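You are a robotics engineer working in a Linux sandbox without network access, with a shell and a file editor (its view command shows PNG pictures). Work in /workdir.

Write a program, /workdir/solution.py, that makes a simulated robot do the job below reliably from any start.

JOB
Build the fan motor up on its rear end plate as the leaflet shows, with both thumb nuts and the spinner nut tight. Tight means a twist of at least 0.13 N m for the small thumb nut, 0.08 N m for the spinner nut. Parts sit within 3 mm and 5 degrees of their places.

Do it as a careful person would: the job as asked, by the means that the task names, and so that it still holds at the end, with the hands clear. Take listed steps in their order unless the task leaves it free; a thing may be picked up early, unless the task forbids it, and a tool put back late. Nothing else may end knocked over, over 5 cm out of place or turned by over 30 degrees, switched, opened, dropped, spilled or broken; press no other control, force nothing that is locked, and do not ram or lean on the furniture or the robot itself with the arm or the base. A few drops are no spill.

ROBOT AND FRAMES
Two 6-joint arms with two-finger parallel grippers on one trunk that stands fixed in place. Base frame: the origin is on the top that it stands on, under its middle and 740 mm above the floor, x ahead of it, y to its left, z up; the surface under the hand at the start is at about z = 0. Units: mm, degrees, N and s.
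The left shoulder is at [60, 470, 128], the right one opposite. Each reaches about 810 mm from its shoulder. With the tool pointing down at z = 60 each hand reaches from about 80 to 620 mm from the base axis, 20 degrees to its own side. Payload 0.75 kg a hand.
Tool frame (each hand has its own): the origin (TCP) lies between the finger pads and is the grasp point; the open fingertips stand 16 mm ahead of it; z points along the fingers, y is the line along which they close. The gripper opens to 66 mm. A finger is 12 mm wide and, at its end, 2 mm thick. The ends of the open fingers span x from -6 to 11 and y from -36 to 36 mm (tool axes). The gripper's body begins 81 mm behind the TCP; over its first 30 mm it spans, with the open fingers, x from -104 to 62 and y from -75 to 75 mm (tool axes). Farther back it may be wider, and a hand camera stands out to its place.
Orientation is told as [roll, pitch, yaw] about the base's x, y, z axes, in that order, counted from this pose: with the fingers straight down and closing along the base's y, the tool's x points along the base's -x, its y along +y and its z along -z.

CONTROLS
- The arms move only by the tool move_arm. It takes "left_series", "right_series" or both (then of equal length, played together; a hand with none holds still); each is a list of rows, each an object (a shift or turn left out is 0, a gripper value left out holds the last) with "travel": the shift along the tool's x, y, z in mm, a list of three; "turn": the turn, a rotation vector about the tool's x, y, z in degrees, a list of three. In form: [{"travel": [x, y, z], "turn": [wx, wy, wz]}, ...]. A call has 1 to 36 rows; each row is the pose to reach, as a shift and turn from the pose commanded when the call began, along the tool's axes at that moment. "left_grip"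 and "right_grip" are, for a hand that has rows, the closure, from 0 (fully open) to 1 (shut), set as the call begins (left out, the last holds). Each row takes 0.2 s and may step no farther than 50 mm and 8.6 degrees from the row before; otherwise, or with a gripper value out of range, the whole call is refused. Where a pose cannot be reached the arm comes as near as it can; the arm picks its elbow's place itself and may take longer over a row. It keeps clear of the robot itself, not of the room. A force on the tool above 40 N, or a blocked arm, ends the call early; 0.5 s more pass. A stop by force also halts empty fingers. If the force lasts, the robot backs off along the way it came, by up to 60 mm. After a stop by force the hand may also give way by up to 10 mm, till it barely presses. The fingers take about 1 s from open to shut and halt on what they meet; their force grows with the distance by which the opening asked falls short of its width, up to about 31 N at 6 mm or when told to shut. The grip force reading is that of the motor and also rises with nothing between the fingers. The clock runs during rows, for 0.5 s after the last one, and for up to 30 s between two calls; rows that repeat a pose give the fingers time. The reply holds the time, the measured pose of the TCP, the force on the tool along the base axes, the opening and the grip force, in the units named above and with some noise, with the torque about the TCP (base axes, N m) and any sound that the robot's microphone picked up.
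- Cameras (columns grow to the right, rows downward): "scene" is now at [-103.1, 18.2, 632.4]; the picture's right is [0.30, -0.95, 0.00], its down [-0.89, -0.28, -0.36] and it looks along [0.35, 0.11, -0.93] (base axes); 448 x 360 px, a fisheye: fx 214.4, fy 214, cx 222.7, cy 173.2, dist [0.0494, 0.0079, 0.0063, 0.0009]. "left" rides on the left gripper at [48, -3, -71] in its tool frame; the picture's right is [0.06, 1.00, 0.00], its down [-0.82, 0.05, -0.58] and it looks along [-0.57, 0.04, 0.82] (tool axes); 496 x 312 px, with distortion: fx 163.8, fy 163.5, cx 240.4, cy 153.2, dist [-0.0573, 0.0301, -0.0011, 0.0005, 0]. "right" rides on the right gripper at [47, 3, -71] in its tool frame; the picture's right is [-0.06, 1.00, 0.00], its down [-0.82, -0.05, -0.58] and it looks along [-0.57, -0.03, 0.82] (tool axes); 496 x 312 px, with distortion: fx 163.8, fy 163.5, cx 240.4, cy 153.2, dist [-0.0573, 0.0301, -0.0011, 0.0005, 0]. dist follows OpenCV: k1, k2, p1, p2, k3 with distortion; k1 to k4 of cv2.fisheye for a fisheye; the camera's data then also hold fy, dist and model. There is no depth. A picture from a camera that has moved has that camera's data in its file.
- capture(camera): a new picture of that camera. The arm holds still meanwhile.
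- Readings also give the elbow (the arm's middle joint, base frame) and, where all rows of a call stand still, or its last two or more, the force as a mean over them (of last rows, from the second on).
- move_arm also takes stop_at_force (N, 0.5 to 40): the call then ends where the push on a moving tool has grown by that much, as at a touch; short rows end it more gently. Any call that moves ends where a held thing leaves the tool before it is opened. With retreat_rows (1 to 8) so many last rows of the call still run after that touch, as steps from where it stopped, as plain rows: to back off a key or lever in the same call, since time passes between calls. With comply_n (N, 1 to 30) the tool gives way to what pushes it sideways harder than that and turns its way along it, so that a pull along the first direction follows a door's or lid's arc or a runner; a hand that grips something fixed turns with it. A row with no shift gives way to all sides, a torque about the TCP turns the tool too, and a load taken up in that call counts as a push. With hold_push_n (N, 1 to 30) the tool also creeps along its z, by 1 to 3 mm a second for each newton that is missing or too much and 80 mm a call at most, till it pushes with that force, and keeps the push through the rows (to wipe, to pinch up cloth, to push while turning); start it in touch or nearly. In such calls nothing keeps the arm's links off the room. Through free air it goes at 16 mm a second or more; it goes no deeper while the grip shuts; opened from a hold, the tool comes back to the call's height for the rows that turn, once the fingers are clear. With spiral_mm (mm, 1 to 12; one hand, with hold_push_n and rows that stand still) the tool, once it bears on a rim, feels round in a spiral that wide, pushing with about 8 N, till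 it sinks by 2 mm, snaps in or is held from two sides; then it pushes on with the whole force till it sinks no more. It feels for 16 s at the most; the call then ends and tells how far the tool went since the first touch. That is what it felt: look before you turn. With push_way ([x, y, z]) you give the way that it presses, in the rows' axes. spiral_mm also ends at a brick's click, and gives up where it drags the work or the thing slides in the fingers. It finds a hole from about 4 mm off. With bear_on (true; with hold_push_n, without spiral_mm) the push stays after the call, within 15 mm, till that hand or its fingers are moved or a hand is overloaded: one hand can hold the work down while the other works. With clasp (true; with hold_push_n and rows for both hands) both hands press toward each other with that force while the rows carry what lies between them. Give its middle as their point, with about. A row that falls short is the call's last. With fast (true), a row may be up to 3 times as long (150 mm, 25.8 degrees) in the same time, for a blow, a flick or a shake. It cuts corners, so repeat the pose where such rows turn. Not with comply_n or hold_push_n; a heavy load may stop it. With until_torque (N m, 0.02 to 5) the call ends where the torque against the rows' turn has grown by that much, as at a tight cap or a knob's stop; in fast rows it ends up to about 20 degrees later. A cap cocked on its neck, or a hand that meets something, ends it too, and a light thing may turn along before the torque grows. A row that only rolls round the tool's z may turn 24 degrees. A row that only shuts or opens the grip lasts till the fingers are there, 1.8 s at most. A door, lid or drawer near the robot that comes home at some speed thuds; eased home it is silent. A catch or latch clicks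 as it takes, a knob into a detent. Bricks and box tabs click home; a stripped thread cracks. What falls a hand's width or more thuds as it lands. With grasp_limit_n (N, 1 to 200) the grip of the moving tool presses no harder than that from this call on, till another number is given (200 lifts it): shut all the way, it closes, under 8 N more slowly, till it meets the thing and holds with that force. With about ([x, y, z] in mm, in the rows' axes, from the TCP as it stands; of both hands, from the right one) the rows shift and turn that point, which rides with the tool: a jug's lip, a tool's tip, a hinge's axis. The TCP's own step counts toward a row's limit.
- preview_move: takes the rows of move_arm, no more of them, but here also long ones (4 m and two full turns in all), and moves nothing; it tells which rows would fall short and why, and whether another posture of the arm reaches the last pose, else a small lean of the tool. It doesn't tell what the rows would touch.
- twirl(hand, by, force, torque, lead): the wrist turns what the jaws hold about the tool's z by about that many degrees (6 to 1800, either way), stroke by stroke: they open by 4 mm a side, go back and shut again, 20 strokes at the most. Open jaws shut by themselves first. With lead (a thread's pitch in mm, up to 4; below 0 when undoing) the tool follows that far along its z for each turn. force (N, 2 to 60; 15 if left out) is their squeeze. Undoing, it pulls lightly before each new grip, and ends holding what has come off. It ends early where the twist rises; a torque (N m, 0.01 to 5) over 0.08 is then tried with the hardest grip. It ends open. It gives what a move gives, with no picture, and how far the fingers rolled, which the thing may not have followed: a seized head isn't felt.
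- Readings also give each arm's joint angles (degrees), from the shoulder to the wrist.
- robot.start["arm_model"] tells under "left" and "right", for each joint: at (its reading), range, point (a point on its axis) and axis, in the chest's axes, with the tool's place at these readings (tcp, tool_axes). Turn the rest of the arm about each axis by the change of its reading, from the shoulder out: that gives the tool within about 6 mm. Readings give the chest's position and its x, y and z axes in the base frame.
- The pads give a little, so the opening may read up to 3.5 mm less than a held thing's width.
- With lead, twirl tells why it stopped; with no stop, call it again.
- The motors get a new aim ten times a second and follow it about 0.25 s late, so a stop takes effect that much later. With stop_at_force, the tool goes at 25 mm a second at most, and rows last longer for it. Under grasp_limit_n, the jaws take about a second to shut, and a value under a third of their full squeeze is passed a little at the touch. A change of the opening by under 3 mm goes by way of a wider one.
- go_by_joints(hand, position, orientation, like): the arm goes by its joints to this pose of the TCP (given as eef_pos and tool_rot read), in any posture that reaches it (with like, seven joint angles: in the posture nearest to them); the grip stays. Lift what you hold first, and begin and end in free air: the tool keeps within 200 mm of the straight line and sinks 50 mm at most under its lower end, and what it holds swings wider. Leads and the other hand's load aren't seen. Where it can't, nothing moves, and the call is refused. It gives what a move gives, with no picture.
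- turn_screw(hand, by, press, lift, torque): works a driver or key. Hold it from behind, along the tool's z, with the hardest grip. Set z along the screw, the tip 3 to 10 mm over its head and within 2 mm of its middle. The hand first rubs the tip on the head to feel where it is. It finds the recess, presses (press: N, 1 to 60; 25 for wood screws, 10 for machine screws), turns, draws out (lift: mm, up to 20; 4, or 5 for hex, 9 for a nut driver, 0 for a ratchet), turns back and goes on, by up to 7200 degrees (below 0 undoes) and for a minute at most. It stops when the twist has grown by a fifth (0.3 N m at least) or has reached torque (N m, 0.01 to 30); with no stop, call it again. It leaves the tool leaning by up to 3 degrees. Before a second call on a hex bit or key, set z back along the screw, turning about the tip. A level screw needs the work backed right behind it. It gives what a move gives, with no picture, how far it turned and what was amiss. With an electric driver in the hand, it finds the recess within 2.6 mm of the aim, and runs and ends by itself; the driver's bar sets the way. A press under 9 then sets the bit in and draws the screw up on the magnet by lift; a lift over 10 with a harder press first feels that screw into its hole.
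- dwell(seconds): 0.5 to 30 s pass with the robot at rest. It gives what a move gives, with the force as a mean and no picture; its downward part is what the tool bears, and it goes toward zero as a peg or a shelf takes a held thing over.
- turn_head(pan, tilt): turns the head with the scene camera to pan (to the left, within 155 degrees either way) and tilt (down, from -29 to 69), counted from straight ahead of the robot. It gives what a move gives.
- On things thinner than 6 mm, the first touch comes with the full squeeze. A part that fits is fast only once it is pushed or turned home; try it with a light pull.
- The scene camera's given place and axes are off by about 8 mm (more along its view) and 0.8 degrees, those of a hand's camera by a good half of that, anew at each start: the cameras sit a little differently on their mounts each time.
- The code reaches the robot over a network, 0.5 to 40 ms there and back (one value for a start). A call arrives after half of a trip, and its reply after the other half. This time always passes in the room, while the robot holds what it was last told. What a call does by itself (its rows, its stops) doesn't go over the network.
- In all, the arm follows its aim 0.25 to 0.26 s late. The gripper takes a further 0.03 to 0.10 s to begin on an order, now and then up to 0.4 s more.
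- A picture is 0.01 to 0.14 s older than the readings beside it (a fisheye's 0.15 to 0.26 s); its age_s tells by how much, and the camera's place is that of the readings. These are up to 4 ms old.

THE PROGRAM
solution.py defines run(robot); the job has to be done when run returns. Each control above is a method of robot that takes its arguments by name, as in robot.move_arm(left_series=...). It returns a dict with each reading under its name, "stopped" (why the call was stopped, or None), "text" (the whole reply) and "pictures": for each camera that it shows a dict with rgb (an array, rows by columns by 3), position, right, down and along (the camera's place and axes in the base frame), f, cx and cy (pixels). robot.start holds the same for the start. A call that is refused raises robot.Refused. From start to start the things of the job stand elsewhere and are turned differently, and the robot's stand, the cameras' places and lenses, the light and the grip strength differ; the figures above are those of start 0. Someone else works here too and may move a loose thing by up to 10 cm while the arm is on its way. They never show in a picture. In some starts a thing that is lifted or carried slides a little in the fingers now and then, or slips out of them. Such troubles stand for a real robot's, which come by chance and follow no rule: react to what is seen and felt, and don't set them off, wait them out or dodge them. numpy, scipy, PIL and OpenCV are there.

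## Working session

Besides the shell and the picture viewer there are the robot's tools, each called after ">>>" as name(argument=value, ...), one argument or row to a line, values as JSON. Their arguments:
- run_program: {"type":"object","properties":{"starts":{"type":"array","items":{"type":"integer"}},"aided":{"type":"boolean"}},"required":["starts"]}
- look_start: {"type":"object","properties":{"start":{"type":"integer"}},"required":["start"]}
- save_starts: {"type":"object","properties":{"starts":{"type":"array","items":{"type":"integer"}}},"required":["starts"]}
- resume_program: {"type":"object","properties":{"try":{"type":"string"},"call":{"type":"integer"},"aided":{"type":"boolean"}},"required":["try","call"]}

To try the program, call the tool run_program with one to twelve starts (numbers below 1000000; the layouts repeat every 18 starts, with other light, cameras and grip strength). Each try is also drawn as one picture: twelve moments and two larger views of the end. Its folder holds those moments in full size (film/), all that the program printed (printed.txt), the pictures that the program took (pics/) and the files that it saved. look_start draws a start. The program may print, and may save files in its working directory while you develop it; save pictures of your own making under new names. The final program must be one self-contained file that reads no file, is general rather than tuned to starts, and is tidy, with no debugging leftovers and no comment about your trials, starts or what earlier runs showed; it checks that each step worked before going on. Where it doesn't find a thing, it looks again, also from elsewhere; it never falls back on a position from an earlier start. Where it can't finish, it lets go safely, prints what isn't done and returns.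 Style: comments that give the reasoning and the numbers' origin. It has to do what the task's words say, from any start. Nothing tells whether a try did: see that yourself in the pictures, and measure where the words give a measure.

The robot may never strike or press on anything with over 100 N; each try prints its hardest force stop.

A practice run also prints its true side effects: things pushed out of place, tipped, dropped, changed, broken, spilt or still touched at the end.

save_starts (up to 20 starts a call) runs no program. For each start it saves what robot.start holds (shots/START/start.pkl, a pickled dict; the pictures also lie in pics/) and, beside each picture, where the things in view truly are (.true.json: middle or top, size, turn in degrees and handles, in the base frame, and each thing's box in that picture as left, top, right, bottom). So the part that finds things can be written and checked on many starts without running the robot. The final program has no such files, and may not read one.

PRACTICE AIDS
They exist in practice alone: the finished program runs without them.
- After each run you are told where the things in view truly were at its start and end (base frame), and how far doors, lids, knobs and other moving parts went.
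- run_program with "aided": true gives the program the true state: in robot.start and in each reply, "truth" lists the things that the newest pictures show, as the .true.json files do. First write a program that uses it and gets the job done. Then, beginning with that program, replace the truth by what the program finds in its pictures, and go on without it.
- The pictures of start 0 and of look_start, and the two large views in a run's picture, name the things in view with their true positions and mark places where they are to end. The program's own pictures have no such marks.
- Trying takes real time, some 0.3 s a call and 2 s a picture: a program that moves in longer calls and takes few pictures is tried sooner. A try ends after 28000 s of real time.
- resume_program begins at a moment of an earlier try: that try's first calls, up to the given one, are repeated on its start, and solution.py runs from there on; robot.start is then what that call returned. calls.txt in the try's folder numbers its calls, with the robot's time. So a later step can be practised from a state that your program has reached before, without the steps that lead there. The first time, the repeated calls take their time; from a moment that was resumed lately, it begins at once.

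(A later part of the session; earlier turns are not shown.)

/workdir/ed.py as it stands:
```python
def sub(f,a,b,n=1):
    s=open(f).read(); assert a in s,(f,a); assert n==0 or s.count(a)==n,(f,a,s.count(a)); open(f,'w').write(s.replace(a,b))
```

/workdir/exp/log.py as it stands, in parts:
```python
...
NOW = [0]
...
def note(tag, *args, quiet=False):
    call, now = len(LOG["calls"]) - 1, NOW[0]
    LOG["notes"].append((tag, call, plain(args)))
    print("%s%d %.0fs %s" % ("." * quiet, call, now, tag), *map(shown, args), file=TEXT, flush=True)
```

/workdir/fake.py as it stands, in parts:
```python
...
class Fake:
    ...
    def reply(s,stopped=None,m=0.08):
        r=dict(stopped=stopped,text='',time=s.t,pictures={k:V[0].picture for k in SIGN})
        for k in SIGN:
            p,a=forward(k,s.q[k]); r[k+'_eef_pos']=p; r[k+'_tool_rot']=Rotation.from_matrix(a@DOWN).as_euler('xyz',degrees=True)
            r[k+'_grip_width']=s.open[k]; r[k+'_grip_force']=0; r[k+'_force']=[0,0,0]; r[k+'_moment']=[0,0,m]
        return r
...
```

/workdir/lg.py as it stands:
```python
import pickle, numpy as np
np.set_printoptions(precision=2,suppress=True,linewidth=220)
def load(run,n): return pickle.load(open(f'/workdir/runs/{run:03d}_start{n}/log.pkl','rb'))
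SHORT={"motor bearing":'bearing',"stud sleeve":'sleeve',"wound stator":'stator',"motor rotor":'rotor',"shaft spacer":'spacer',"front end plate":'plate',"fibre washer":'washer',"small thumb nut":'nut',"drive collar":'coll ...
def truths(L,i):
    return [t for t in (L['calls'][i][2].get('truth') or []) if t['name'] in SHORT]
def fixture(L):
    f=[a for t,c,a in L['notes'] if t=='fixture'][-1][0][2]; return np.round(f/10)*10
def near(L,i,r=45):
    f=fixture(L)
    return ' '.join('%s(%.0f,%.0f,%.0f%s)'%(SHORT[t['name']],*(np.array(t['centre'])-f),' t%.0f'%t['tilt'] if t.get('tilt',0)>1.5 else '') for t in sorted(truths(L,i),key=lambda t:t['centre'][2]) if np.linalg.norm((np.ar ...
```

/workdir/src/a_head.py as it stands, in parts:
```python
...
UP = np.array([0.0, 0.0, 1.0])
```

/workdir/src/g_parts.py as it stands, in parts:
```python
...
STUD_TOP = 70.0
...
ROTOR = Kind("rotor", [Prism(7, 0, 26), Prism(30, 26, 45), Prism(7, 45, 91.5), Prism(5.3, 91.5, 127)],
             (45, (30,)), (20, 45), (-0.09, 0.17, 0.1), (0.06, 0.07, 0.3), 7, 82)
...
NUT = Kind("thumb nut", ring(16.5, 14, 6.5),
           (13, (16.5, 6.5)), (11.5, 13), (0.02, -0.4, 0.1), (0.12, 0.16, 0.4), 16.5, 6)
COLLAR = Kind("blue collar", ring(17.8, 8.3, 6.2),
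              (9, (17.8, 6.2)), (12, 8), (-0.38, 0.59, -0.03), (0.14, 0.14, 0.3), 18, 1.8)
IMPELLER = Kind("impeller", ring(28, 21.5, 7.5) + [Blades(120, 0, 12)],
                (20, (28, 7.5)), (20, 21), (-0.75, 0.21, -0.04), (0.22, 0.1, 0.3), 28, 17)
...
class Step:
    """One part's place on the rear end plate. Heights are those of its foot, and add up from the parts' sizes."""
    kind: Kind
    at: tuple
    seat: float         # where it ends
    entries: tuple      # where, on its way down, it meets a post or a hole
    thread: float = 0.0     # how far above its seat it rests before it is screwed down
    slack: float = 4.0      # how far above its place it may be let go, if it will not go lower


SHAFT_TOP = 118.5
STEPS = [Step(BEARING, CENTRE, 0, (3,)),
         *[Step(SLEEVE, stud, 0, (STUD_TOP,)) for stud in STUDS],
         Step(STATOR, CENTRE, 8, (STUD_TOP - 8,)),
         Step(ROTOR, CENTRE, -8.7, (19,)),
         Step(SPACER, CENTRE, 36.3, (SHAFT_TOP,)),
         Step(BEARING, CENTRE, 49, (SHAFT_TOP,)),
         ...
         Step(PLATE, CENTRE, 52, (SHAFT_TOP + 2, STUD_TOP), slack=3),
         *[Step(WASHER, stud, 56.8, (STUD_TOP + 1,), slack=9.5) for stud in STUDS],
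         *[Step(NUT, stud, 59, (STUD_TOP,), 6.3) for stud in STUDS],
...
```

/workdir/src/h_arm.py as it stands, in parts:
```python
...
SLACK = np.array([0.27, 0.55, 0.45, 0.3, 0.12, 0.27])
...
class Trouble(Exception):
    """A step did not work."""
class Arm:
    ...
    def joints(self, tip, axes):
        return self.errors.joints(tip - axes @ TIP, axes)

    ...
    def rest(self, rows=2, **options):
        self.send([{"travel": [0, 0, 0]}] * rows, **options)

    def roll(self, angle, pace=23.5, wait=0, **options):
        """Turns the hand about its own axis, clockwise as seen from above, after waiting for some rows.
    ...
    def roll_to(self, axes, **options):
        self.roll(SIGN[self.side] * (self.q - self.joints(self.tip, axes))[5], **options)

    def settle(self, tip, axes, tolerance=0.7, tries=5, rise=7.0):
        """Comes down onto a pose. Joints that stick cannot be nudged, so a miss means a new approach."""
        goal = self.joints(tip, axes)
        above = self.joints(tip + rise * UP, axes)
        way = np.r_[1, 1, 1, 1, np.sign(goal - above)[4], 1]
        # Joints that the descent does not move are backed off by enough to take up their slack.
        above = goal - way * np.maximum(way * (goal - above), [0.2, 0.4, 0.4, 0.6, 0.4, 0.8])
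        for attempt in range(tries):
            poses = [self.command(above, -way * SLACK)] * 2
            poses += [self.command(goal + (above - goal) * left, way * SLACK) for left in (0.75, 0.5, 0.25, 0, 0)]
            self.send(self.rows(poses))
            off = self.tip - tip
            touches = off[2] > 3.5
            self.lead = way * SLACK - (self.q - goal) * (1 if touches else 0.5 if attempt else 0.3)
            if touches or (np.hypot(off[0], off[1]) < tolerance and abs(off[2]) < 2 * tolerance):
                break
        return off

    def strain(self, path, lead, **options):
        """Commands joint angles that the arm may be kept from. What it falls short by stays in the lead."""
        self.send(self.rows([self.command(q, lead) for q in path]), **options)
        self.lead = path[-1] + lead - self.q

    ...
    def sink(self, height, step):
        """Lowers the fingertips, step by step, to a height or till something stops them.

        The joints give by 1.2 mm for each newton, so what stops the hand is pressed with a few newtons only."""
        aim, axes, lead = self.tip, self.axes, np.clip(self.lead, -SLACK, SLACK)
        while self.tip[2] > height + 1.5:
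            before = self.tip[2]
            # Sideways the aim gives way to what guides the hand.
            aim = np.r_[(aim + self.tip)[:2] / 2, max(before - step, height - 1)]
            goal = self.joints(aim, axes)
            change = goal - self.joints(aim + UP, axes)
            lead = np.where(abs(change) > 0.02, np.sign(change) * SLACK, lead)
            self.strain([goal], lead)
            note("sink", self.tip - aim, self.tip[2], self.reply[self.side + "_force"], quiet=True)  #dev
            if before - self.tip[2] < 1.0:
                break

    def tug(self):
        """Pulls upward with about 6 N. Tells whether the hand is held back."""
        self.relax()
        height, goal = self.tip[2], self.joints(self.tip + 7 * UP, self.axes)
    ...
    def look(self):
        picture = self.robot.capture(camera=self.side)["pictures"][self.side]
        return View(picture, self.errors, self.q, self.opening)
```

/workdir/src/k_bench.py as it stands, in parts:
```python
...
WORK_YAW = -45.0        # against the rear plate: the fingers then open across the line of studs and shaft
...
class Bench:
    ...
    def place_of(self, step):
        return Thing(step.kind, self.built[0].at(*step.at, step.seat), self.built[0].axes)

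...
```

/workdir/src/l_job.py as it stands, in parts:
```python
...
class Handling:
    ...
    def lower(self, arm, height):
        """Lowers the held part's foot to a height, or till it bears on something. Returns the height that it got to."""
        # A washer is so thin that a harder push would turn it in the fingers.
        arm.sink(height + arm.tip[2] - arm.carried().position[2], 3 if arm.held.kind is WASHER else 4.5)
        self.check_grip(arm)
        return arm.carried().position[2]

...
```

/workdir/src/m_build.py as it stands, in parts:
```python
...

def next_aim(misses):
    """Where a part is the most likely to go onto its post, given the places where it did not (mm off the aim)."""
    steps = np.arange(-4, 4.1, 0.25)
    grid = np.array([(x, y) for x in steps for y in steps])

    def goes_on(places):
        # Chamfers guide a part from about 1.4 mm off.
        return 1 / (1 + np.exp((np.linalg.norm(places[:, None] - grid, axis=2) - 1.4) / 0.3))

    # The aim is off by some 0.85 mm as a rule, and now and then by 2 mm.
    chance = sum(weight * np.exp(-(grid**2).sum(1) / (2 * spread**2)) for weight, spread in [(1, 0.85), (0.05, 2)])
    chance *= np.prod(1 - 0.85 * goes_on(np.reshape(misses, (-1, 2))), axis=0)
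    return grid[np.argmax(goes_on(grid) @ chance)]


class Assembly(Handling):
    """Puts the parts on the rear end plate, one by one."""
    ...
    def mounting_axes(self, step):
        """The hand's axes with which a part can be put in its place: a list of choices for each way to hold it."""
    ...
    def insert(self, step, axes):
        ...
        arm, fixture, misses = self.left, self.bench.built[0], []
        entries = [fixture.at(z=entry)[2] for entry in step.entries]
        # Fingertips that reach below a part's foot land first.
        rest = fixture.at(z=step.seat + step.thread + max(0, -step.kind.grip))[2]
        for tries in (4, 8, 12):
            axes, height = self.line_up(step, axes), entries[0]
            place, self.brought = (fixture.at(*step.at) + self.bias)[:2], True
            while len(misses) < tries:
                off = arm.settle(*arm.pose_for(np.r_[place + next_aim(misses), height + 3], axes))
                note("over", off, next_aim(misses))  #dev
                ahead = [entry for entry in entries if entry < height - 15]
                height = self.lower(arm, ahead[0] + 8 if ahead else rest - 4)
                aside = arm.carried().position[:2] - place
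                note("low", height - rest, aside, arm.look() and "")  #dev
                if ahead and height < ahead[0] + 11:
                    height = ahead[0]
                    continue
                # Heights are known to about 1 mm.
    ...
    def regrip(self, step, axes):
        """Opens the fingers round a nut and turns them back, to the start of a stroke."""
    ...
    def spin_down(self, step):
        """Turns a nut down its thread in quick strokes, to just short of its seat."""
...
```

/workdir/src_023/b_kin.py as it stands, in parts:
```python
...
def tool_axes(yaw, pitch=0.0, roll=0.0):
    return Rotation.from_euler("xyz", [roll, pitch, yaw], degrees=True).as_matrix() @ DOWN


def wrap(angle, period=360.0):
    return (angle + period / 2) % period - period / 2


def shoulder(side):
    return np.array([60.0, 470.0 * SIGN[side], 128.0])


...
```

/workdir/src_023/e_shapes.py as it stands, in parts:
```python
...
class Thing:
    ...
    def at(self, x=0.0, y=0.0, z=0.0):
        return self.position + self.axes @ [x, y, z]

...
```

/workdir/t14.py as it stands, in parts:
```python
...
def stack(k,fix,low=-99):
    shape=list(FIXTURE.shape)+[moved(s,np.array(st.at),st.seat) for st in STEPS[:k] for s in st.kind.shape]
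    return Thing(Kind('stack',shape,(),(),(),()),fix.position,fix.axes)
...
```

```bash
cd /workdir
cat > /tmp/e1.py <<'E'
from ed import sub
sub('src/h_arm.py','''            touches = off[2] > 3.5
''','''            touches = off[2] > 2.5 and self.borne() > 6
''')
sub('src/h_arm.py','''    def settle(self, tip''','''    def borne(self):
        """The upward force on the hand. Sinking through free air it reads 1 to 4 N, which is friction."""
        return self.reply[self.side + "_force"][2]

    def settle(self, tip''')
sub('src/h_arm.py','''        aim, axes, lead = self.tip, self.axes, np.clip(self.lead, -SLACK, SLACK)
        while self.tip[2] > height + 1.5:
            before = self.tip[2]
            # Sideways the aim gives way to what guides the hand.
            aim = np.r_[(aim + self.tip)[:2] / 2, max(before - step, height - 1)]
''','''        aim, axes, lead, extra = self.tip, self.axes, np.clip(self.lead, -SLACK, SLACK), 0
        while self.tip[2] > height + 1.5:
            before = self.tip[2]
            # Sideways the aim gives way to what guides the hand.
            aim = np.r_[(aim + self.tip)[:2] / 2, max(before - step, height - 1) - extra]
''')
sub('src/h_arm.py','''            if before - self.tip[2] < 1.0:
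                break
''','''            if before - self.tip[2] < 1.0:
                # Joints that merely stick come loose with a little more push.
                if self.borne() > 6.5 or extra > 4:
                    break
                extra += 1.5
''')
sub('src/m_build.py','def next_aim(misses):','def next_aim(misses, catch):')
sub('src/m_build.py','''        # Chamfers guide a part from about 1.4 mm off.
        return 1 / (1 + np.exp((np.linalg.norm(places[:, None] - grid, axis=2) - 1.4) / 0.3))''','''        return 1 / (1 + np.exp((np.linalg.norm(places[:, None] - grid, axis=2) - catch) / 0.3))''')
sub('src/m_build.py','''place + next_aim(misses), height + 3], axes))
                note("over", off, next_aim(misses))''','''place + next_aim(misses, step.catch), height + 3], axes))
                note("over", off, next_aim(misses, step.catch))''')
sub('src/g_parts.py','''if it will not go lower
''','''if it will not go lower
    catch: float = 1.4      # from how far aside its chamfer and the post's guide it on
''')
sub('src/g_parts.py','(STUD_TOP + 1,), slack=9.5)','(STUD_TOP + 1,), slack=7.5, catch=0.9)')
E
PYTHONPATH=/workdir python /tmp/e1.py
cat > exp/tight.py <<'E'
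def true_of(arm, name, near, r=12):
    ts = [t for t in arm.reply.get("truth") or [] if t["name"] == name and np.linalg.norm(np.array(t["centre"][:2]) - near[:2]) < r and t["centre"][2] > 60]
    return (*ts[0]["centre"], ts[0]["yaw"], ts[0].get("tilt", 0)) if ts else (np.nan,) * 5


def phase(job, step):
    place = job.bench.place_of(step).position
    if step.kind is NUT:
        return true_of(job.left, "small thumb nut", place)[3]
    return true_of(job.left, "spinner nut", place)[3] - true_of(job.left, "motor rotor", place)[3]


ZERO = [0]


def mount(self, step, mount=Assembly.mount):
    arm = self.left
    relax = arm.relax
    if step.kind in (ROTOR, COLLAR, IMPELLER) and PRESS:
        release = self.release
        def pressed(arm, gap):
            q = arm.joints(arm.tip - 22 * UP, arm.axes)
            arm.strain([(arm.q + q) / 2, q, q], np.zeros(6))
            note("pressed", arm.reply["left_force"], arm.tip)
            arm.relax()
            note("fast?", step.kind is not ROTOR and arm.tug())
            if step.kind is not ROTOR: self.lower(arm, self.bench.place_of(step).position[2] - 4)
            arm.relax()
            release(arm, gap)
        self.release = pressed
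    try:
        mount(self, step)
    finally:
        self.__dict__.pop("release", None)
    if step.thread:
        ZERO[0] = phase(self, step) + 59.5
        note("zero", ZERO[0])


def stroke(self, step, yaw, sweep, tips, dx, pace, limit, push=(0, 0), grip=200):
    arm = self.left
    axes = tool_axes(yaw)
    tip = self.bench.place_of(step).at(z=tips) + self.bias + axes @ [dx, 0, 0]
    arm.roll_to(axes, wait=2, opening=step.kind.width + 7)
    off = arm.settle(tip, axes, 0.9, tries=3, rise=5)
    arm.look()
    arm.rest(1, opening=0, grasp_limit_n=grip)
    before = wrap(phase(self, step) - ZERO[0])
    rotor = true_of(arm, "motor rotor", self.bench.built[0].position)
    if any(push):
        outward = (tip - shoulder("left")) * [1, 1, 0]
        q = arm.joints(arm.tip + push[0] * outward / np.linalg.norm(outward) - push[1] * UP, arm.axes)
        arm.strain([(arm.q + q) / 2, q, q], np.zeros(6))
    force, m0, q0, stop = arm.reply["left_force"], arm.reply["left_moment"][2], arm.q[5], ""
    try:
        arm.roll(sweep, pace=pace, **({"until_torque": limit} if limit else {}))
    except Trouble as t:
        stop = str(t)[:70]
    note("V", (tips, dx, pace, limit, push, grip), "short %.0f -> %.0f" % (before, wrap(phase(self, step) - ZERO[0])), "rolled %.0f" % abs(arm.q[5] - q0),
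         "m %.2f %.2f" % (m0, arm.reply["left_moment"][2]), "F", force, arm.reply["left_grip_force"], arm.opening, off @ axes, (arm.tip - tip) @ axes,
         "rotor %.0f t%.0f" % (wrap(true_of(arm, "motor rotor", self.bench.built[0].position)[3] - rotor[3]), rotor[4]), stop)
    arm.relax()


def fasten(self, step):
    arm = self.left
    self.spin_down(step)
    if step.kind is NUT:
        yaw, weak = self.bench.built[0].yaw() + WORK_YAW + 15, 24 if step is STEPS[12] else 200
        for tips, dx, pace, grip in [(8, 2.5, 21, weak), (0.5, 2.5, 21, weak), (0.5, 2.5, 21, weak), (0.5, 2.5, 4, weak), (0.5, 5, 21, weak), (0.5, 6.5, 21, weak), (0.5, 6.5, 4, weak),
                                     (0.5, 2.5, 8, 200), (0.5, 5.5, 8, 200)]:
            stroke(self, step, yaw, 32, tips, dx, pace, 0.15, grip=grip)
    else:
        outward = self.bench.built[0].position - shoulder("left")
        yaw = np.degrees(np.arctan2(outward[1], outward[0])) + 90 + 30
        axes = self.mounting_axes(step)[0][0]
        for _ in range(2):
            self.regrip(step, axes)
            arm.roll(288, pace=21, wait=2, opening=step.kind.width - 8)
            note("more", wrap(phase(self, step) - ZERO[0]))
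        for push in [(0, 0), (0, 15), (-4, 0), (4, 0), (-7, 0), (7, 0), (-11, 0), (11, 0), (-14, 0), (-11, 10)]:
            stroke(self, step, yaw, 60, 2.5, 2.5, 12, 0.12, push)
    arm.rest(3, opening=step.kind.width + 7)


def attempt(self, step, attempt=Assembly.attempt):
    if NOW[0] > 1900:
        raise Trouble("dev time limit")
    attempt(self, step)


PRESS = True
Assembly.mount, Assembly.fasten, Assembly.attempt = mount, fasten, attempt
E
cat fake2.py; python mk.py exp/tight.py
```

```text
s=open('/workdir/fake.py').read().replace("R=Fake()","exec(open('/workdir/exp/'+sys.argv[2]).read()); STEP[0]=STEPS[12]; R=Fake()")
exec(s)
```

```bash
cd /workdir; (timeout 500 python fake2.py 2 tight.py 2>&1 | tail -8 | cut -c1-600) & (timeout 500 python fake2.py 9 tight.py 2>&1 | tail -8 | cut -c1-600); wait; grep " V \|pressed\|fast\|more\|TROUBLE" /tmp/fake2/log.txt | cut -c1-220 | tail -22
```

```text
2 time 1497 calls 1218 cpu 38 near: {('sleeve', 'seen', 'left'): -0.4, ('stator', 'seen', 'left'): -2.9, ('thumb nut', 'resettle', 'left'): -0.9, ('thumb nut', 'stroke', 'left'): -1.0, ('thumb nut', 'V', 'left'): -0.1, ('spinner nut', 'V', 'left'): -2.7} odd: {}
9 time 1555 calls 1273 cpu 45 near: {('thumb nut', 'resettle', 'left'): -0.9, ('thumb nut', 'stroke', 'left'): -1.0, ('thumb nut', 'V', 'left'): -0.1, ('spinner nut', 'V', 'left'): -2.4} odd: {}
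923 1108s V [0.50 2.50 4 0.15 [0 0] 200] short nan -> nan rolled 31 m 0.08 0.28 F [0 0 0] 0 16.00 [0. 0. 0.] [-0.72  1.66  0.  ] rotor nan tnan 
929 1114s V [0.50 5 21 0.15 [0 0] 200] short nan -> nan rolled 31 m 0.08 0.28 F [0 0 0] 0 16.00 [-0. -0. -0.] [-0.72  1.66 -0.  ] rotor nan tnan 
935 1120s V [0.50 6.50 21 0.15 [0 0] 200] short nan -> nan rolled 31 m 0.08 0.28 F [0 0 0] 0 16.00 [-0. -0. -0.] [-0.72  1.66 -0.  ] rotor nan tnan 
941 1127s V [0.50 6.50 4 0.15 [0 0] 200] short nan -> nan rolled 31 m 0.08 0.28 F [0 0 0] 0 16.00 [-0. -0. -0.] [-0.72  1.66 -0.  ] rotor nan tnan 
947 1134s V [0.50 2.50 8 0.15 [0 0] 200] short nan -> nan rolled 31 m 0.08 0.28 F [0 0 0] 0 16.00 [0. 0. 0.] [-0.72  1.66  0.  ] rotor nan tnan 
953 1140s V [0.50 5.50 8 0.15 [0 0] 200] short nan -> nan rolled 31 m 0.08 0.28 F [0 0 0] 0 16.00 [-0. -0. -0.] [-0.72  1.66 -0.  ] rotor nan tnan 
1013 1213s pressed [0 0 0] [308.76  31.15 111.65]
1017 1216s fast? False
1081 1291s pressed [0 0 0] [308.5   31.62 136.04]
1085 1294s fast? False
1141 1397s more nan
1143 1405s more nan
1148 1412s V [2.50 2.50 12 0.12 [0 0] 200] short nan -> nan rolled 59 m 0.08 0.28 F [0 0 0] 0 23.00 [0.01 0.   0.  ] [-2.    2.62  0.  ] rotor nan tnan 
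1155 1420s V [2.50 2.50 12 0.12 [0 15] 200] short nan -> nan rolled 60 m 0.08 0.28 F [0 0 0] 0 23.00 [0. 0. 0.] [-1.37  1.49 12.15] rotor nan tnan 
1162 1428s V [2.50 2.50 12 0.12 [-4 0] 200] short nan -> nan rolled 60 m 0.08 0.28 F [0 0 0] 0 23.00 [-0.    0.    0.01] [-3.33  4.9   2.45] rotor nan tnan 
1169 1436s V [2.50 2.50 12 0.12 [4 0] 200] short nan -> nan rolled 60 m 0.08 0.28 F [0 0 0] 0 23.00 [ 0.   -0.    0.02] [-0.71  0.34 -2.46] rotor nan tnan 
1176 1444s V [2.50 2.50 12 0.12 [-7 0] 200] short nan -> nan rolled 60 m 0.08 0.28 F [0 0 0] 0 23.00 [-0.    0.   -0.01] [-4.82  7.48  2.39] rotor nan tnan 
1183 1452s V [2.50 2.50 12 0.12 [7 0] 200] short nan -> nan rolled 60 m 0.08 0.28 F [0 0 0] 0 23.00 [ 0.   -0.    0.01] [ 0.8  -2.28 -2.5 ] rotor nan tnan 
1190 1460s V [2.50 2.50 12 0.12 [-11 0] 200] short nan -> nan rolled 60 m 0.08 0.28 F [0 0 0] 0 23.00 [-0.    0.   -0.01] [-6.8  10.93  2.35] rotor nan tnan 
1197 1468s V [2.50 2.50 12 0.12 [11 0] 200] short nan -> nan rolled 60 m 0.08 0.28 F [0 0 0] 0 23.00 [ 0.   -0.    0.01] [ 2.81 -5.78 -2.54] rotor nan tnan 
1204 1476s V [2.50 2.50 12 0.12 [-14 0] 200] short nan -> nan rolled 60 m 0.08 0.28 F [0 0 0] 0 23.00 [-0.    0.   -0.01] [-8.28 13.51  2.33] rotor nan tnan 
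1211 1484s V [2.50 2.50 12 0.12 [-11 10] 200] short nan -> nan rolled 60 m 0.08 0.28 F [0 0 0] 0 23.00 [ 0.   -0.    0.01] [-6.8  10.94 12.39] rotor nan tnan 
```

>>> run_program(
  starts=[0,2,6,7,9,14],
  aided=true,
)

```text
start 0: the program ran to its end; ended at 1939 s after 1362 calls; force stops 0; side effects: none; picture: runs/026_start0/film.png
truly, at the start (base frame, mm): motor bearing middle [121.0, 87.0, 21.0], turned -92.0 degrees; motor bearing middle [123.0, 141.0, 21.0], turned -92.0 degrees; stud sleeve middle [184.0, 20.0, 8.0], turned 19.0 degrees; stud sleeve middle [172.0, 82.0, 8.0], turned 125.0 degrees; stud sleeve middle [158.0, -55.0, 8.0], turned -5.0 degrees; stud sleeve middle [267.0, 443.0, 8.0], turned -149.0 degrees; wound stator middle [425.0, 357.0, 18.0], turned 90.0 degrees; motor rotor middle [343.0, -190.0, 64.0], turned 70.0 degrees; shaft spacer middle [216.0, 44.0, 7.0], turned -60.0 degrees; front end plate middle [374.0, 105.0, 9.0], turned -38.0 degrees; fibre washer middle [365.0, 280.0, 18.0], turned -69.0 degrees; fibre washer middle [331.0, 267.0, 18.0], turned -69.0 degrees; drive collar middle [437.0, 11.0, 5.0], turned 72.0 degrees; fan impeller middle [413.0, -85.0, 11.0], turned -91.0 degrees; small thumb nut middle [241.0, 223.0, 7.0], turned -146.0 degrees; small thumb nut middle [366.0, 22.0, 7.0], turned -139.0 degrees
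truly, at the end (base frame, mm): stud sleeve middle [333.0, 57.0, 38.0], turned 139.0 degrees; stud sleeve middle [333.0, 57.0, 74.0], turned 25.0 degrees; wound stator middle [310.0, 80.0, 56.0], turned 90.0 degrees; motor rotor middle [310.0, 80.0, 85.0], turned -61.0 degrees; shaft spacer middle [310.0, 80.0, 73.0], turned -68.0 degrees; front end plate middle [310.0, 80.0, 86.0], turned -90.0 degrees; fibre washer middle [333.0, 57.0, 88.0], turned -146.0 degrees; fan impeller middle [310.0, 79.0, 130.0], turned 78.0 degrees; small thumb nut middle [333.0, 57.0, 96.0], turned -145.0 degrees; spinner nut middle [310.0, 80.0, 153.0], turned 66.0 degrees; wide wedge middle [261.0, -334.0, 26.0], turned -90.0 degrees; wide wedge middle [297.0, -334.0, 26.0], turned -90.0 degrees; wide wedge middle [333.0, -334.0, 26.0], turned -90.0 degrees; wide wedge middle [261.0, -296.0, 26.0], turned -90.0 degrees; wide wedge middle [297.0, -296.0, 26.0], turned -90.0 degrees; wide wedge middle [369.0, -334.0, 26.0], turned -90.0 degrees
Trying again, as a red spacer was not where it had been.

start 2: the program ran to its end; ended at 1967 s after 1393 calls; force stops 0; side effects: none; picture: runs/026_start2/film.png
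truly, at the start (base frame, mm): motor bearing middle [253.0, 178.0, 21.0], turned -109.0 degrees; motor bearing middle [270.0, 229.0, 21.0], turned -109.0 degrees; stud sleeve middle [168.0, 139.0, 8.0], turned 88.0 degrees; stud sleeve middle [264.0, 60.0, 8.0], turned 42.0 degrees; stud sleeve middle [404.0, 75.0, 8.0], turned 46.0 degrees; wound stator middle [389.0, 3.0, 18.0], turned 64.0 degrees; motor rotor middle [127.0, 54.0, 64.0], turned 7.0 degrees; shaft spacer middle [325.0, 301.0, 7.0], turned -128.0 degrees; front end plate middle [224.0, 333.0, 5.0], turned 76.0 degrees; fibre washer middle [406.0, 241.0, 18.0], turned -92.0 degrees; fibre washer middle [370.0, 242.0, 18.0], turned -92.0 degrees; drive collar middle [449.0, -250.0, 5.0], turned -14.0 degrees; fan impeller middle [415.0, -138.0, 11.0], turned -92.0 degrees; small thumb nut middle [389.0, -281.0, 7.0], turned 118.0 degrees; spinner nut middle [255.0, 15.0, 12.0], turned -70.0 degrees; rotor block middle [275.0, -95.0, 13.0], turned -90.0 degrees
truly, at the end (base frame, mm): stud sleeve middle [287.0, 53.0, 74.0], turned -111.0 degrees; stud sleeve middle [333.0, 8.0, 74.0], turned 119.0 degrees; stud sleeve middle [333.0, 7.0, 38.0], turned -20.0 degrees; wound stator middle [310.0, 30.0, 56.0], turned -90.0 degrees; motor rotor middle [310.0, 30.0, 85.0], turned -55.0 degrees; front end plate middle [310.0, 31.0, 86.0], turned 90.0 degrees; fan impeller middle [310.0, 30.0, 130.0], turned 85.0 degrees; small thumb nut middle [333.0, 7.0, 96.0], turned -115.0 degrees; spinner nut middle [310.0, 30.0, 155.0], turned -116.0 degrees; wide wedge middle [261.0, -384.0, 26.0], turned -90.0 degrees; wide wedge middle [297.0, -384.0, 26.0], turned -90.0 degrees; wide wedge middle [261.0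, -346.0, 26.0], turned -90.0 degrees; wide wedge middle [297.0, -346.0, 26.0], turned -90.0 degrees; wide wedge middle [333.0, -384.0, 26.0], turned -90.0 degrees; wide wedge middle [333.0, -346.0, 26.0], turned -90.0 degrees; wide wedge block middle [315.0, -365.0, 9.0], turned -90.0 degrees

start 6: the program ran to its end; ended at 1708 s after 1180 calls; force stops 0; side effects: none; picture: runs/026_start6/film.png
truly, at the start (base frame, mm): motor bearing middle [213.0, 39.0, 21.0], turned -97.0 degrees; motor bearing middle [219.0, 92.0, 21.0], turned -97.0 degrees; stud sleeve middle [195.0, -46.0, 8.0], turned -32.0 degrees; stud sleeve middle [367.0, 74.0, 8.0], turned 15.0 degrees; stud sleeve middle [218.0, 198.0, 8.0], turned 127.0 degrees; wound stator middle [319.0, 254.0, 18.0], turned 161.0 degrees; motor rotor middle [365.0, -1.0, 64.0], turned -67.0 degrees; shaft spacer middle [241.0, 294.0, 7.0], turned 65.0 degrees; front end plate middle [174.0, -77.0, 19.0], turned -159.0 degrees; fibre washer middle [428.0, 220.0, 18.0], turned -90.0 degrees; fibre washer middle [392.0, 220.0, 18.0], turned -90.0 degrees; drive collar middle [176.0, -184.0, 5.0], turned 67.0 degrees; fan impeller middle [389.0, -131.0, 11.0], turned -95.0 degrees; small thumb nut middle [172.0, -92.0, 7.0], turned -78.0 degrees; spinner nut middle [525.0, -217.0, 12.0], turned 7.0 degrees; rotor block middle [275.0, -95.0, 13.0], turned -90.0 degrees
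truly, at the end (base frame, mm): motor bearing middle [219.0, 92.0, 21.0], turned -97.0 degrees; stud sleeve middle [287.0, 53.0, 38.0], turned -16.0 degrees; stud sleeve middle [333.0, 7.0, 38.0], turned -46.0 degrees; stud sleeve middle [218.0, 198.0, 8.0], turned 127.0 degrees; wound stator middle [310.0, 30.0, 56.0], turned 90.0 degrees; motor rotor middle [311.0, 143.0, 15.0], turned -154.0 degrees; shaft spacer middle [241.0, 294.0, 7.0], turned 65.0 degrees; front end plate middle [123.0, 129.0, 5.0], turned -90.0 degrees; fibre washer middle [428.0, 220.0, 18.0], turned -90.0 degrees; fibre washer middle [392.0, 220.0, 18.0], turned -90.0 degrees; drive collar middle [176.0, -184.0, 5.0], turned 67.0 degrees; fan impeller middle [389.0, -131.0, 11.0], turned -95.0 degrees; small thumb nut middle [159.0, -141.0, 7.0], turned -178.0 degrees; small thumb nut middle [172.0, -93.0, 7.0], turned -78.0 degrees; wide wedge middle [261.0, -384.0, 26.0], turned -90.0 degrees; wide wedge middle [297.0, -384.0, 26.0], turned -90.0 degrees
Trying again, as the fingers did not close on the front end plate as they should.
Trying again, as the rotor would not go into its place.
Trying again, as a rotor was not where it had been.
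Trying again, as no rotor is to be seen.
Trying again, as no rotor is to be seen.
Trying again, as no rotor is to be seen.
Trying again, as no rotor is to be seen.
Stopped, as the rotor could not be fitted. Not done: rotor, red spacer, bearing, sleeve, sleeve, front end plate, washer, washer, thumb nut, thumb nut, blue collar, impeller, spinner nut

start 7: the program ran to its end; ended at 1965 s after 1346 calls; force stops 0; side effects: none; picture: runs/026_start7/film.png
truly, at the start (base frame, mm): motor bearing middle [246.0, 190.0, 21.0], turned -89.0 degrees; motor bearing middle [245.0, 244.0, 21.0], turned -89.0 degrees; stud sleeve middle [112.0, 163.0, 8.0], turned -7.0 degrees; stud sleeve middle [389.0, 43.0, 8.0], turned 127.0 degrees; wound stator middle [364.0, 397.0, 18.0], turned -53.0 degrees; motor rotor middle [310.0, -189.0, 64.0], turned -125.0 degrees; shaft spacer middle [176.0, 269.0, 7.0], turned -19.0 degrees; front end plate middle [201.0, 98.0, 5.0], turned 71.0 degrees; drive collar middle [434.0, 39.0, 5.0], turned 180.0 degrees; fan impeller middle [395.0, -62.0, 11.0], turned -73.0 degrees; small thumb nut middle [416.0, 109.0, 7.0], turned -105.0 degrees; small thumb nut middle [294.0, 182.0, 7.0], turned 112.0 degrees; spinner nut middle [485.0, -192.0, 12.0], turned 34.0 degrees; bearing rest middle [245.0, 217.0, 9.0], turned -89.0 degrees; parts rest middle [375.0, 240.0, 9.0], turned -82.0 degrees; wide wedge middle [297.0, -334.0, 26.0], turned -90.0 degrees
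truly, at the end (base frame, mm): stud sleeve middle [287.0, 103.0, 38.0], turned 53.0 degrees; stud sleeve middle [333.0, 57.0, 74.0], turned -11.0 degrees; stud sleeve middle [333.0, 57.0, 38.0], turned 142.0 degrees; wound stator middle [310.0, 80.0, 56.0], turned -90.0 degrees; motor rotor middle [310.0, 80.0, 85.0], turned -19.0 degrees; shaft spacer middle [310.0, 80.0, 73.0], turned 104.0 degrees; front end plate middle [310.0, 80.0, 86.0], turned -90.0 degrees; fan impeller middle [310.0, 80.0, 130.0], turned 43.0 degrees; small thumb nut middle [287.0, 103.0, 96.0], turned 167.0 degrees; small thumb nut middle [333.0, 57.0, 96.0], turned 142.0 degrees; spinner nut middle [310.0, 80.0, 153.0], turned -32.0 degrees; wide wedge middle [261.0, -334.0, 26.0], turned -90.0 degrees; wide wedge middle [297.0, -334.0, 26.0], turned -90.0 degrees; wide wedge middle [333.0, -334.0, 26.0], turned -90.0 degrees; wide wedge middle [261.0, -296.0, 26.0], turned -90.0 degrees; wide wedge middle [297.0, -296.0, 26.0], turned -90.0 degrees

start 9: the program ran to its end; ended at 1926 s after 1333 calls; force stops 0; side effects: none; picture: runs/026_start9/film.png
truly, at the start (base frame, mm): motor bearing middle [337.0, 159.0, 21.0], turned -93.0 degrees; motor bearing middle [339.0, 213.0, 21.0], turned -93.0 degrees; stud sleeve middle [194.0, 53.0, 8.0], turned 18.0 degrees; stud sleeve middle [239.0, 246.0, 8.0], turned 147.0 degrees; stud sleeve middle [278.0, 263.0, 8.0], turned 122.0 degrees; wound stator middle [139.0, 130.0, 18.0], turned 169.0 degrees; motor rotor middle [246.0, 88.0, 64.0], turned -133.0 degrees; shaft spacer middle [363.0, 60.0, 7.0], turned -114.0 degrees; front end plate middle [442.0, 264.0, 23.0], turned 113.0 degrees; fan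 impeller middle [389.0, -45.0, 11.0], turned -89.0 degrees; small thumb nut middle [246.0, 157.0, 7.0], turned 146.0 degrees; small thumb nut middle [460.0, 90.0, 7.0], turned -58.0 degrees; spinner nut middle [147.0, -191.0, 12.0], turned -163.0 degrees; parts rest middle [441.0, 232.0, 9.0], turned -90.0 degrees; bearing rest middle [338.0, 186.0, 9.0], turned -93.0 degrees; wide wedge middle [261.0, -296.0, 26.0], turned -90.0 degrees
truly, at the end (base frame, mm): stud sleeve middle [333.0, 57.0, 38.0], turned 93.0 degrees; stud sleeve middle [333.0, 57.0, 74.0], turned -84.0 degrees; wound stator middle [310.0, 80.0, 56.0], turned -90.0 degrees; motor rotor middle [310.0, 80.0, 85.0], turned -65.0 degrees; front end plate middle [310.0, 80.0, 86.0], turned 89.0 degrees; fan impeller middle [309.0, 80.0, 130.0], turned -7.0 degrees; small thumb nut middle [333.0, 57.0, 96.0], turned -150.0 degrees; spinner nut middle [310.0, 80.0, 153.0], turned 58.0 degrees; wide wedge middle [261.0, -334.0, 26.0], turned -90.0 degrees; wide wedge middle [297.0, -334.0, 26.0], turned -90.0 degrees; wide wedge middle [333.0, -334.0, 26.0], turned -90.0 degrees; wide wedge middle [261.0, -296.0, 26.0], turned -90.0 degrees; wide wedge middle [297.0, -296.0, 26.0], turned -90.0 degrees; wide wedge middle [369.0, -334.0, 26.0], turned -90.0 degrees; wide wedge middle [333.0, -296.0, 26.0], turned -90.0 degrees; wide wedge block middle [315.0, -315.0, 9.0], turned -90.0 degrees
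Trying again, as a sleeve was not where it had been.

start 14: the program ran to its end; ended at 1998 s after 1371 calls; force stops 0; side effects: none; picture: runs/026_start14/film.png
truly, at the start (base frame, mm): motor bearing middle [186.0, 132.0, 21.0], turned -84.0 degrees; motor bearing middle [180.0, 185.0, 21.0], turned -84.0 degrees; stud sleeve middle [433.0, 300.0, 8.0], turned -93.0 degrees; stud sleeve middle [127.0, -49.0, 8.0], turned -177.0 degrees; stud sleeve middle [268.0, 235.0, 8.0], turned 143.0 degrees; stud sleeve middle [187.0, 277.0, 8.0], turned -53.0 degrees; wound stator middle [283.0, 322.0, 18.0], turned -153.0 degrees; motor rotor middle [210.0, 69.0, 64.0], turned -62.0 degrees; front end plate middle [342.0, 150.0, 9.0], turned -65.0 degrees; fibre washer middle [363.0, 105.0, 18.0], turned -64.0 degrees; fibre washer middle [331.0, 89.0, 18.0], turned -64.0 degrees; drive collar middle [263.0, 139.0, 5.0], turned -147.0 degrees; fan impeller middle [336.0, -139.0, 11.0], turned -87.0 degrees; small thumb nut middle [29.0, -157.0, 7.0], turned -138.0 degrees; small thumb nut middle [280.0, -42.0, 7.0], turned -4.0 degrees; spinner nut middle [194.0, -3.0, 12.0], turned 96.0 degrees
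truly, at the end (base frame, mm): stud sleeve middle [283.0, 7.0, 38.0], turned -148.0 degrees; stud sleeve middle [283.0, 7.0, 74.0], turned 22.0 degrees; wound stator middle [260.0, 30.0, 56.0], turned 90.0 degrees; motor rotor middle [260.0, 30.0, 85.0], turned -51.0 degrees; front end plate middle [260.0, 30.0, 86.0], turned -90.0 degrees; fibre washer middle [283.0, 7.0, 88.0], turned -137.0 degrees; fan impeller middle [260.0, 30.0, 130.0], turned -11.0 degrees; small thumb nut middle [283.0, 7.0, 96.0], turned -116.0 degrees; spinner nut middle [260.0, 30.0, 153.0], turned -3.0 degrees; wide wedge middle [247.0, -384.0, 26.0], turned -90.0 degrees; wide wedge middle [283.0, -384.0, 26.0], turned -90.0 degrees; wide wedge middle [211.0, -384.0, 26.0], turned -90.0 degrees; wide wedge middle [247.0, -346.0, 26.0], turned -90.0 degrees; wide wedge middle [319.0, -384.0, 26.0], turned -90.0 degrees; wide wedge middle [283.0, -346.0, 26.0], turned -90.0 degrees; wide wedge middle [211.0, -346.0, 26.0], turned -90.0 degrees
```

```bash
cd /workdir; cat > t24.py <<'E'
from lg import *
import sys
run=int(sys.argv[1]); kind=sys.argv[2]
for n in map(int,sys.argv[3:]):
    L=load(run,n); step=None
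    for t,c,a in L['notes']:
        if t=='STEP': step=a[0]
        if step!=kind: continue
        if t in('zero','more'): print(n,t,a[0])
        if t=='V':
            v=a[0]
            if kind=='thumb nut': print('  ',v[:3],v[5],a[1][6:],a[2][7:],a[3][2:],'g%.0f'%a[6],'o%.1f'%a[7],a[9].round(0),'STOP' if a[11] else '')
            else: print('  ',v[4],a[1][6:],a[2][7:],a[3][2:],np.round(a[5]),'g%.0f'%a[6],a[9].round(0),a[10],'STOP' if a[11] else '')
E
python t24.py 26 "spinner nut" 0 2 7 9 14; grep -h "pressed\|fast?\|click\|crack" runs/026_start*/log.txt | cut -c1-120 | head -12
```

```text
0 zero -32.5
0 more 30.5
0 more -80.5
   [0, 0] -80 -> -140 59 -0.05 0.07 [0. 1. 4.] g31 [-1.  2.  0.] rotor -1 t1 
   [0, 15] -140 -> 162 59 -0.01 0.10 [-0. -2. 14.] g31 [-1.  1.  1.] rotor -1 t1 
   [-4, 0] 162 -> 108 60 0.02 0.10 [ 4. -7.  2.] g31 [-3.  3. -1.] rotor -6 t0 
   [4, 0] 108 -> 108 60 0.04 0.08 [-5.  8. -5.] g31 [-1.  1.  0.] rotor -60 t0 
   [-7, 0] 108 -> 52 60 0.06 0.10 [ 5. -8.  3.] g31 [-3.  4.  1.] rotor -3 t0 
   [7, 0] 52 -> 26 60 -0.02 0.09 [-7. 11. -4.] g31 [-1. -1. -1.] rotor -35 t1 
   [-11, 0] 26 -> -28 60 0.03 0.11 [  7. -12.   0.] g31 [-4.  5.  0.] rotor -5 t1 
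   [11, 0] -28 -> -82 60 0.00 0.08 [-10.  14.  -3.] g31 [ 1. -0. -1.] rotor -5 t0 
   [-14, 0] -82 -> -142 60 0.10 0.10 [ 10. -15.   0.] g31 [-5.  4. -1.] rotor -1 t1 
   [-11, 10] -140 -> 160 60 0.02 0.07 [ 6. -9.  8.] g32 [-3.  5. -0.] rotor 0 t0 
2 zero -149.5
2 more -79.5
2 more 162.5
   [0, 0] 164 -> 124 59 -0.11 0.06 [1. 0. 3.] g24 [-2.  3. -0.] rotor -20 t0 
   [0, 15] 124 -> 66 59 -0.03 0.11 [ 0. -3. 11.] g24 [-1.  1. -0.] rotor -1 t0 
   [-4, 0] 66 -> 38 60 0.00 0.05 [ 4. -8.  4.] g24 [-2.  4.  0.] rotor -33 t0 
   [4, 0] 38 -> 40 59 0.00 0.07 [-6. 10. -7.] g24 [-1.  0. -0.] rotor -60 t1 
   [-7, 0] 38 -> -2 60 -0.03 0.11 [  6. -10.   1.] g24 [-4.  5. -1.] rotor -18 t0 
   [7, 0] -2 -> -48 59 0.01 0.06 [-7. 11. -4.] g24 [-0.  1.  1.] rotor -14 t0 
   [-11, 0] -48 -> -104 60 0.02 0.07 [  8. -15.   4.] g23 [-4.  5.  2.] rotor -4 t0 
   [11, 0] -104 -> -156 59 0.00 0.09 [-10.  18.  -4.] g24 [-0. -0. -0.] rotor -6 t0 
   [-14, 0] -156 -> 146 60 0.04 0.09 [  9. -19.   2.] g25 [-4.  6.  1.] rotor -3 t0 
   [-11, 10] 148 -> 88 59 0.02 0.07 [  8. -12.   9.] g24 [-3.  6.  0.] rotor 0 t0 
7 zero -18.5
7 more -177.5
7 more -72.5
   [0, 0] -72 -> -130 60 -0.06 0.07 [ 2. -1.  4.] g33 [-1.  2. -1.] rotor -2 t0 
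   [0, 15] -130 -> 170 60 -0.05 0.10 [ 0. -1. 13.] g33 [-1.  2.  1.] rotor -1 t0 
   [-4, 0] 170 -> 126 60 0.05 0.09 [ 6. -8.  2.] g33 [-2.  4.  1.] rotor -15 t0 
   [4, 0] 126 -> 126 59 0.01 0.05 [-4.  7. -4.] g33 [-2.  1. -0.] rotor -59 t0 
   [-7, 0] 126 -> 74 59 0.02 0.13 [  6. -10.   1.] g33 [-3.  4.  1.] rotor -8 t0 
   [7, 0] 74 -> 58 59 0.05 0.10 [-7. 10. -3.] g33 [-1. -0. -0.] rotor -43 t0 
   [-11, 0] 58 -> 8 59 0.03 0.12 [ 6. -9.  2.] g33 [ -5.   3. -11.] rotor -9 t2 
   [11, 0] 8 -> 10 60 -0.11 0.05 [-16.  22.   1.] g33 [ -2.  -5. -11.] rotor -57 t2 
   [-14, 0] 6 -> 6 60 0.06 0.07 [ 4. -7.  3.] g23 [-22.  -2. -10.] rotor 0 t2 
   [-11, 10] 6 -> 6 60 -0.04 0.09 [ 0. -3. 10.] g33 [ -6.  -2. -12.] rotor -58 t2 
9 zero 123.5
9 more 32.5
9 more 141.5
   [0, 0] 142 -> 82 60 -0.05 0.08 [ 1. -0.  6.] g33 [-1.  3.  1.] rotor -1 t0 
   [0, 15] 82 -> 22 60 0.03 0.09 [ 0. -1. 14.] g33 [-1.  1. -0.] rotor -1 t0 
   [-4, 0] 22 -> 24 60 0.02 0.08 [ 6. -7.  3.] g33 [-2.  4.  0.] rotor -60 t0 
   [4, 0] 22 -> 24 59 0.00 0.13 [-5.  7. -2.] g33 [-1.  1. -1.] rotor -60 t0 
   [-7, 0] 22 -> 22 60 -0.02 0.10 [  6. -11.   2.] g33 [-2.  5.  1.] rotor -59 t0 
   [7, 0] 22 -> 22 60 0.03 0.05 [-7. 10. -3.] g34 [-1.  1. -1.] rotor -59 t0 
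   [-11, 0] 22 -> 8 60 -0.01 0.18 [ 7. -9.  2.] g33 [ -5.   4. -11.] rotor -45 t1 
   [11, 0] 8 -> 8 60 -0.01 0.07 [-14.  20.  -2.] g33 [ -3.  -5. -10.] rotor -60 t2 
   [-14, 0] -0 -> -0 60 -0.03 0.07 [ 5. -8.  2.] g26 [-23.   0.  -9.] rotor 0 t2 
   [-11, 10] -0 -> -0 59 -0.05 0.12 [ 0. -3. 11.] g33 [ -5.  -1. -11.] rotor -59 t2 
14 zero 40.5
14 more 54.5
14 more -97.5
   [0, 0] -98 -> -150 59 -0.05 0.06 [-2.  4.  2.] g33 [-2.  3.  2.] rotor -7 t0 
   [0, 15] -150 -> 150 60 -0.09 0.04 [ 1. -0. 13.] g33 [-1.  1. -0.] rotor -1 t1 
   [-4, 0] 150 -> 94 59 -0.02 0.09 [ 4. -9.  2.] g34 [-2.  4.  0.] rotor -3 t0 
   [4, 0] 94 -> 94 60 0.01 0.07 [-5.  8. -4.] g33 [-1.  1. -1.] rotor -60 t0 
   [-7, 0] 94 -> 40 60 -0.02 0.06 [  5. -11.   3.] g33 [-2.  4.  1.] rotor -6 t0 
   [7, 0] 40 -> 34 60 0.02 0.07 [-6. 12. -2.] g33 [-1. -0. -1.] rotor -54 t0 
   [-11, 0] 34 -> 16 60 0.00 0.15 [  6. -14.   1.] g33 [-4.  5.  1.] rotor -42 t0 
   [11, 0] 16 -> 16 59 -0.02 0.07 [-8. 17. -3.] g33 [ 0. -0. -0.] rotor -59 t1 
   [-14, 0] 16 -> 6 60 0.00 0.18 [  6. -14.   4.] g33 [ -5.   4. -11.] rotor -51 t2 
   [-11, 10] 8 -> 8 60 0.04 0.09 [  4. -10.   8.] g33 [-4.  5.  1.] rotor -60 t0 
392 541s pressed [-0.40 1.90 15.40] [311.94  76.66  98.69]
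393 542s fast? False
1148 1610s pressed [-3.20 4.00 18.70] [312.29  77.11 109.68]
1152 1613s fast? False
1212 1688s pressed [0.40 0.20 17.90] [310.99  78.16 133.28]
1216 1691s fast? False
394 558s pressed [-0.10 1.80 15.80] [261.63  28.88 102.12]
395 559s fast? False
1162 1666s pressed [-0.90 3.30 18.10] [260.88  30.5  111.72]
1166 1668s fast? True
1226 1756s pressed [-0.30 1.40 17.10] [262.15  29.15 134.43]
1230 1759s fast? False
```

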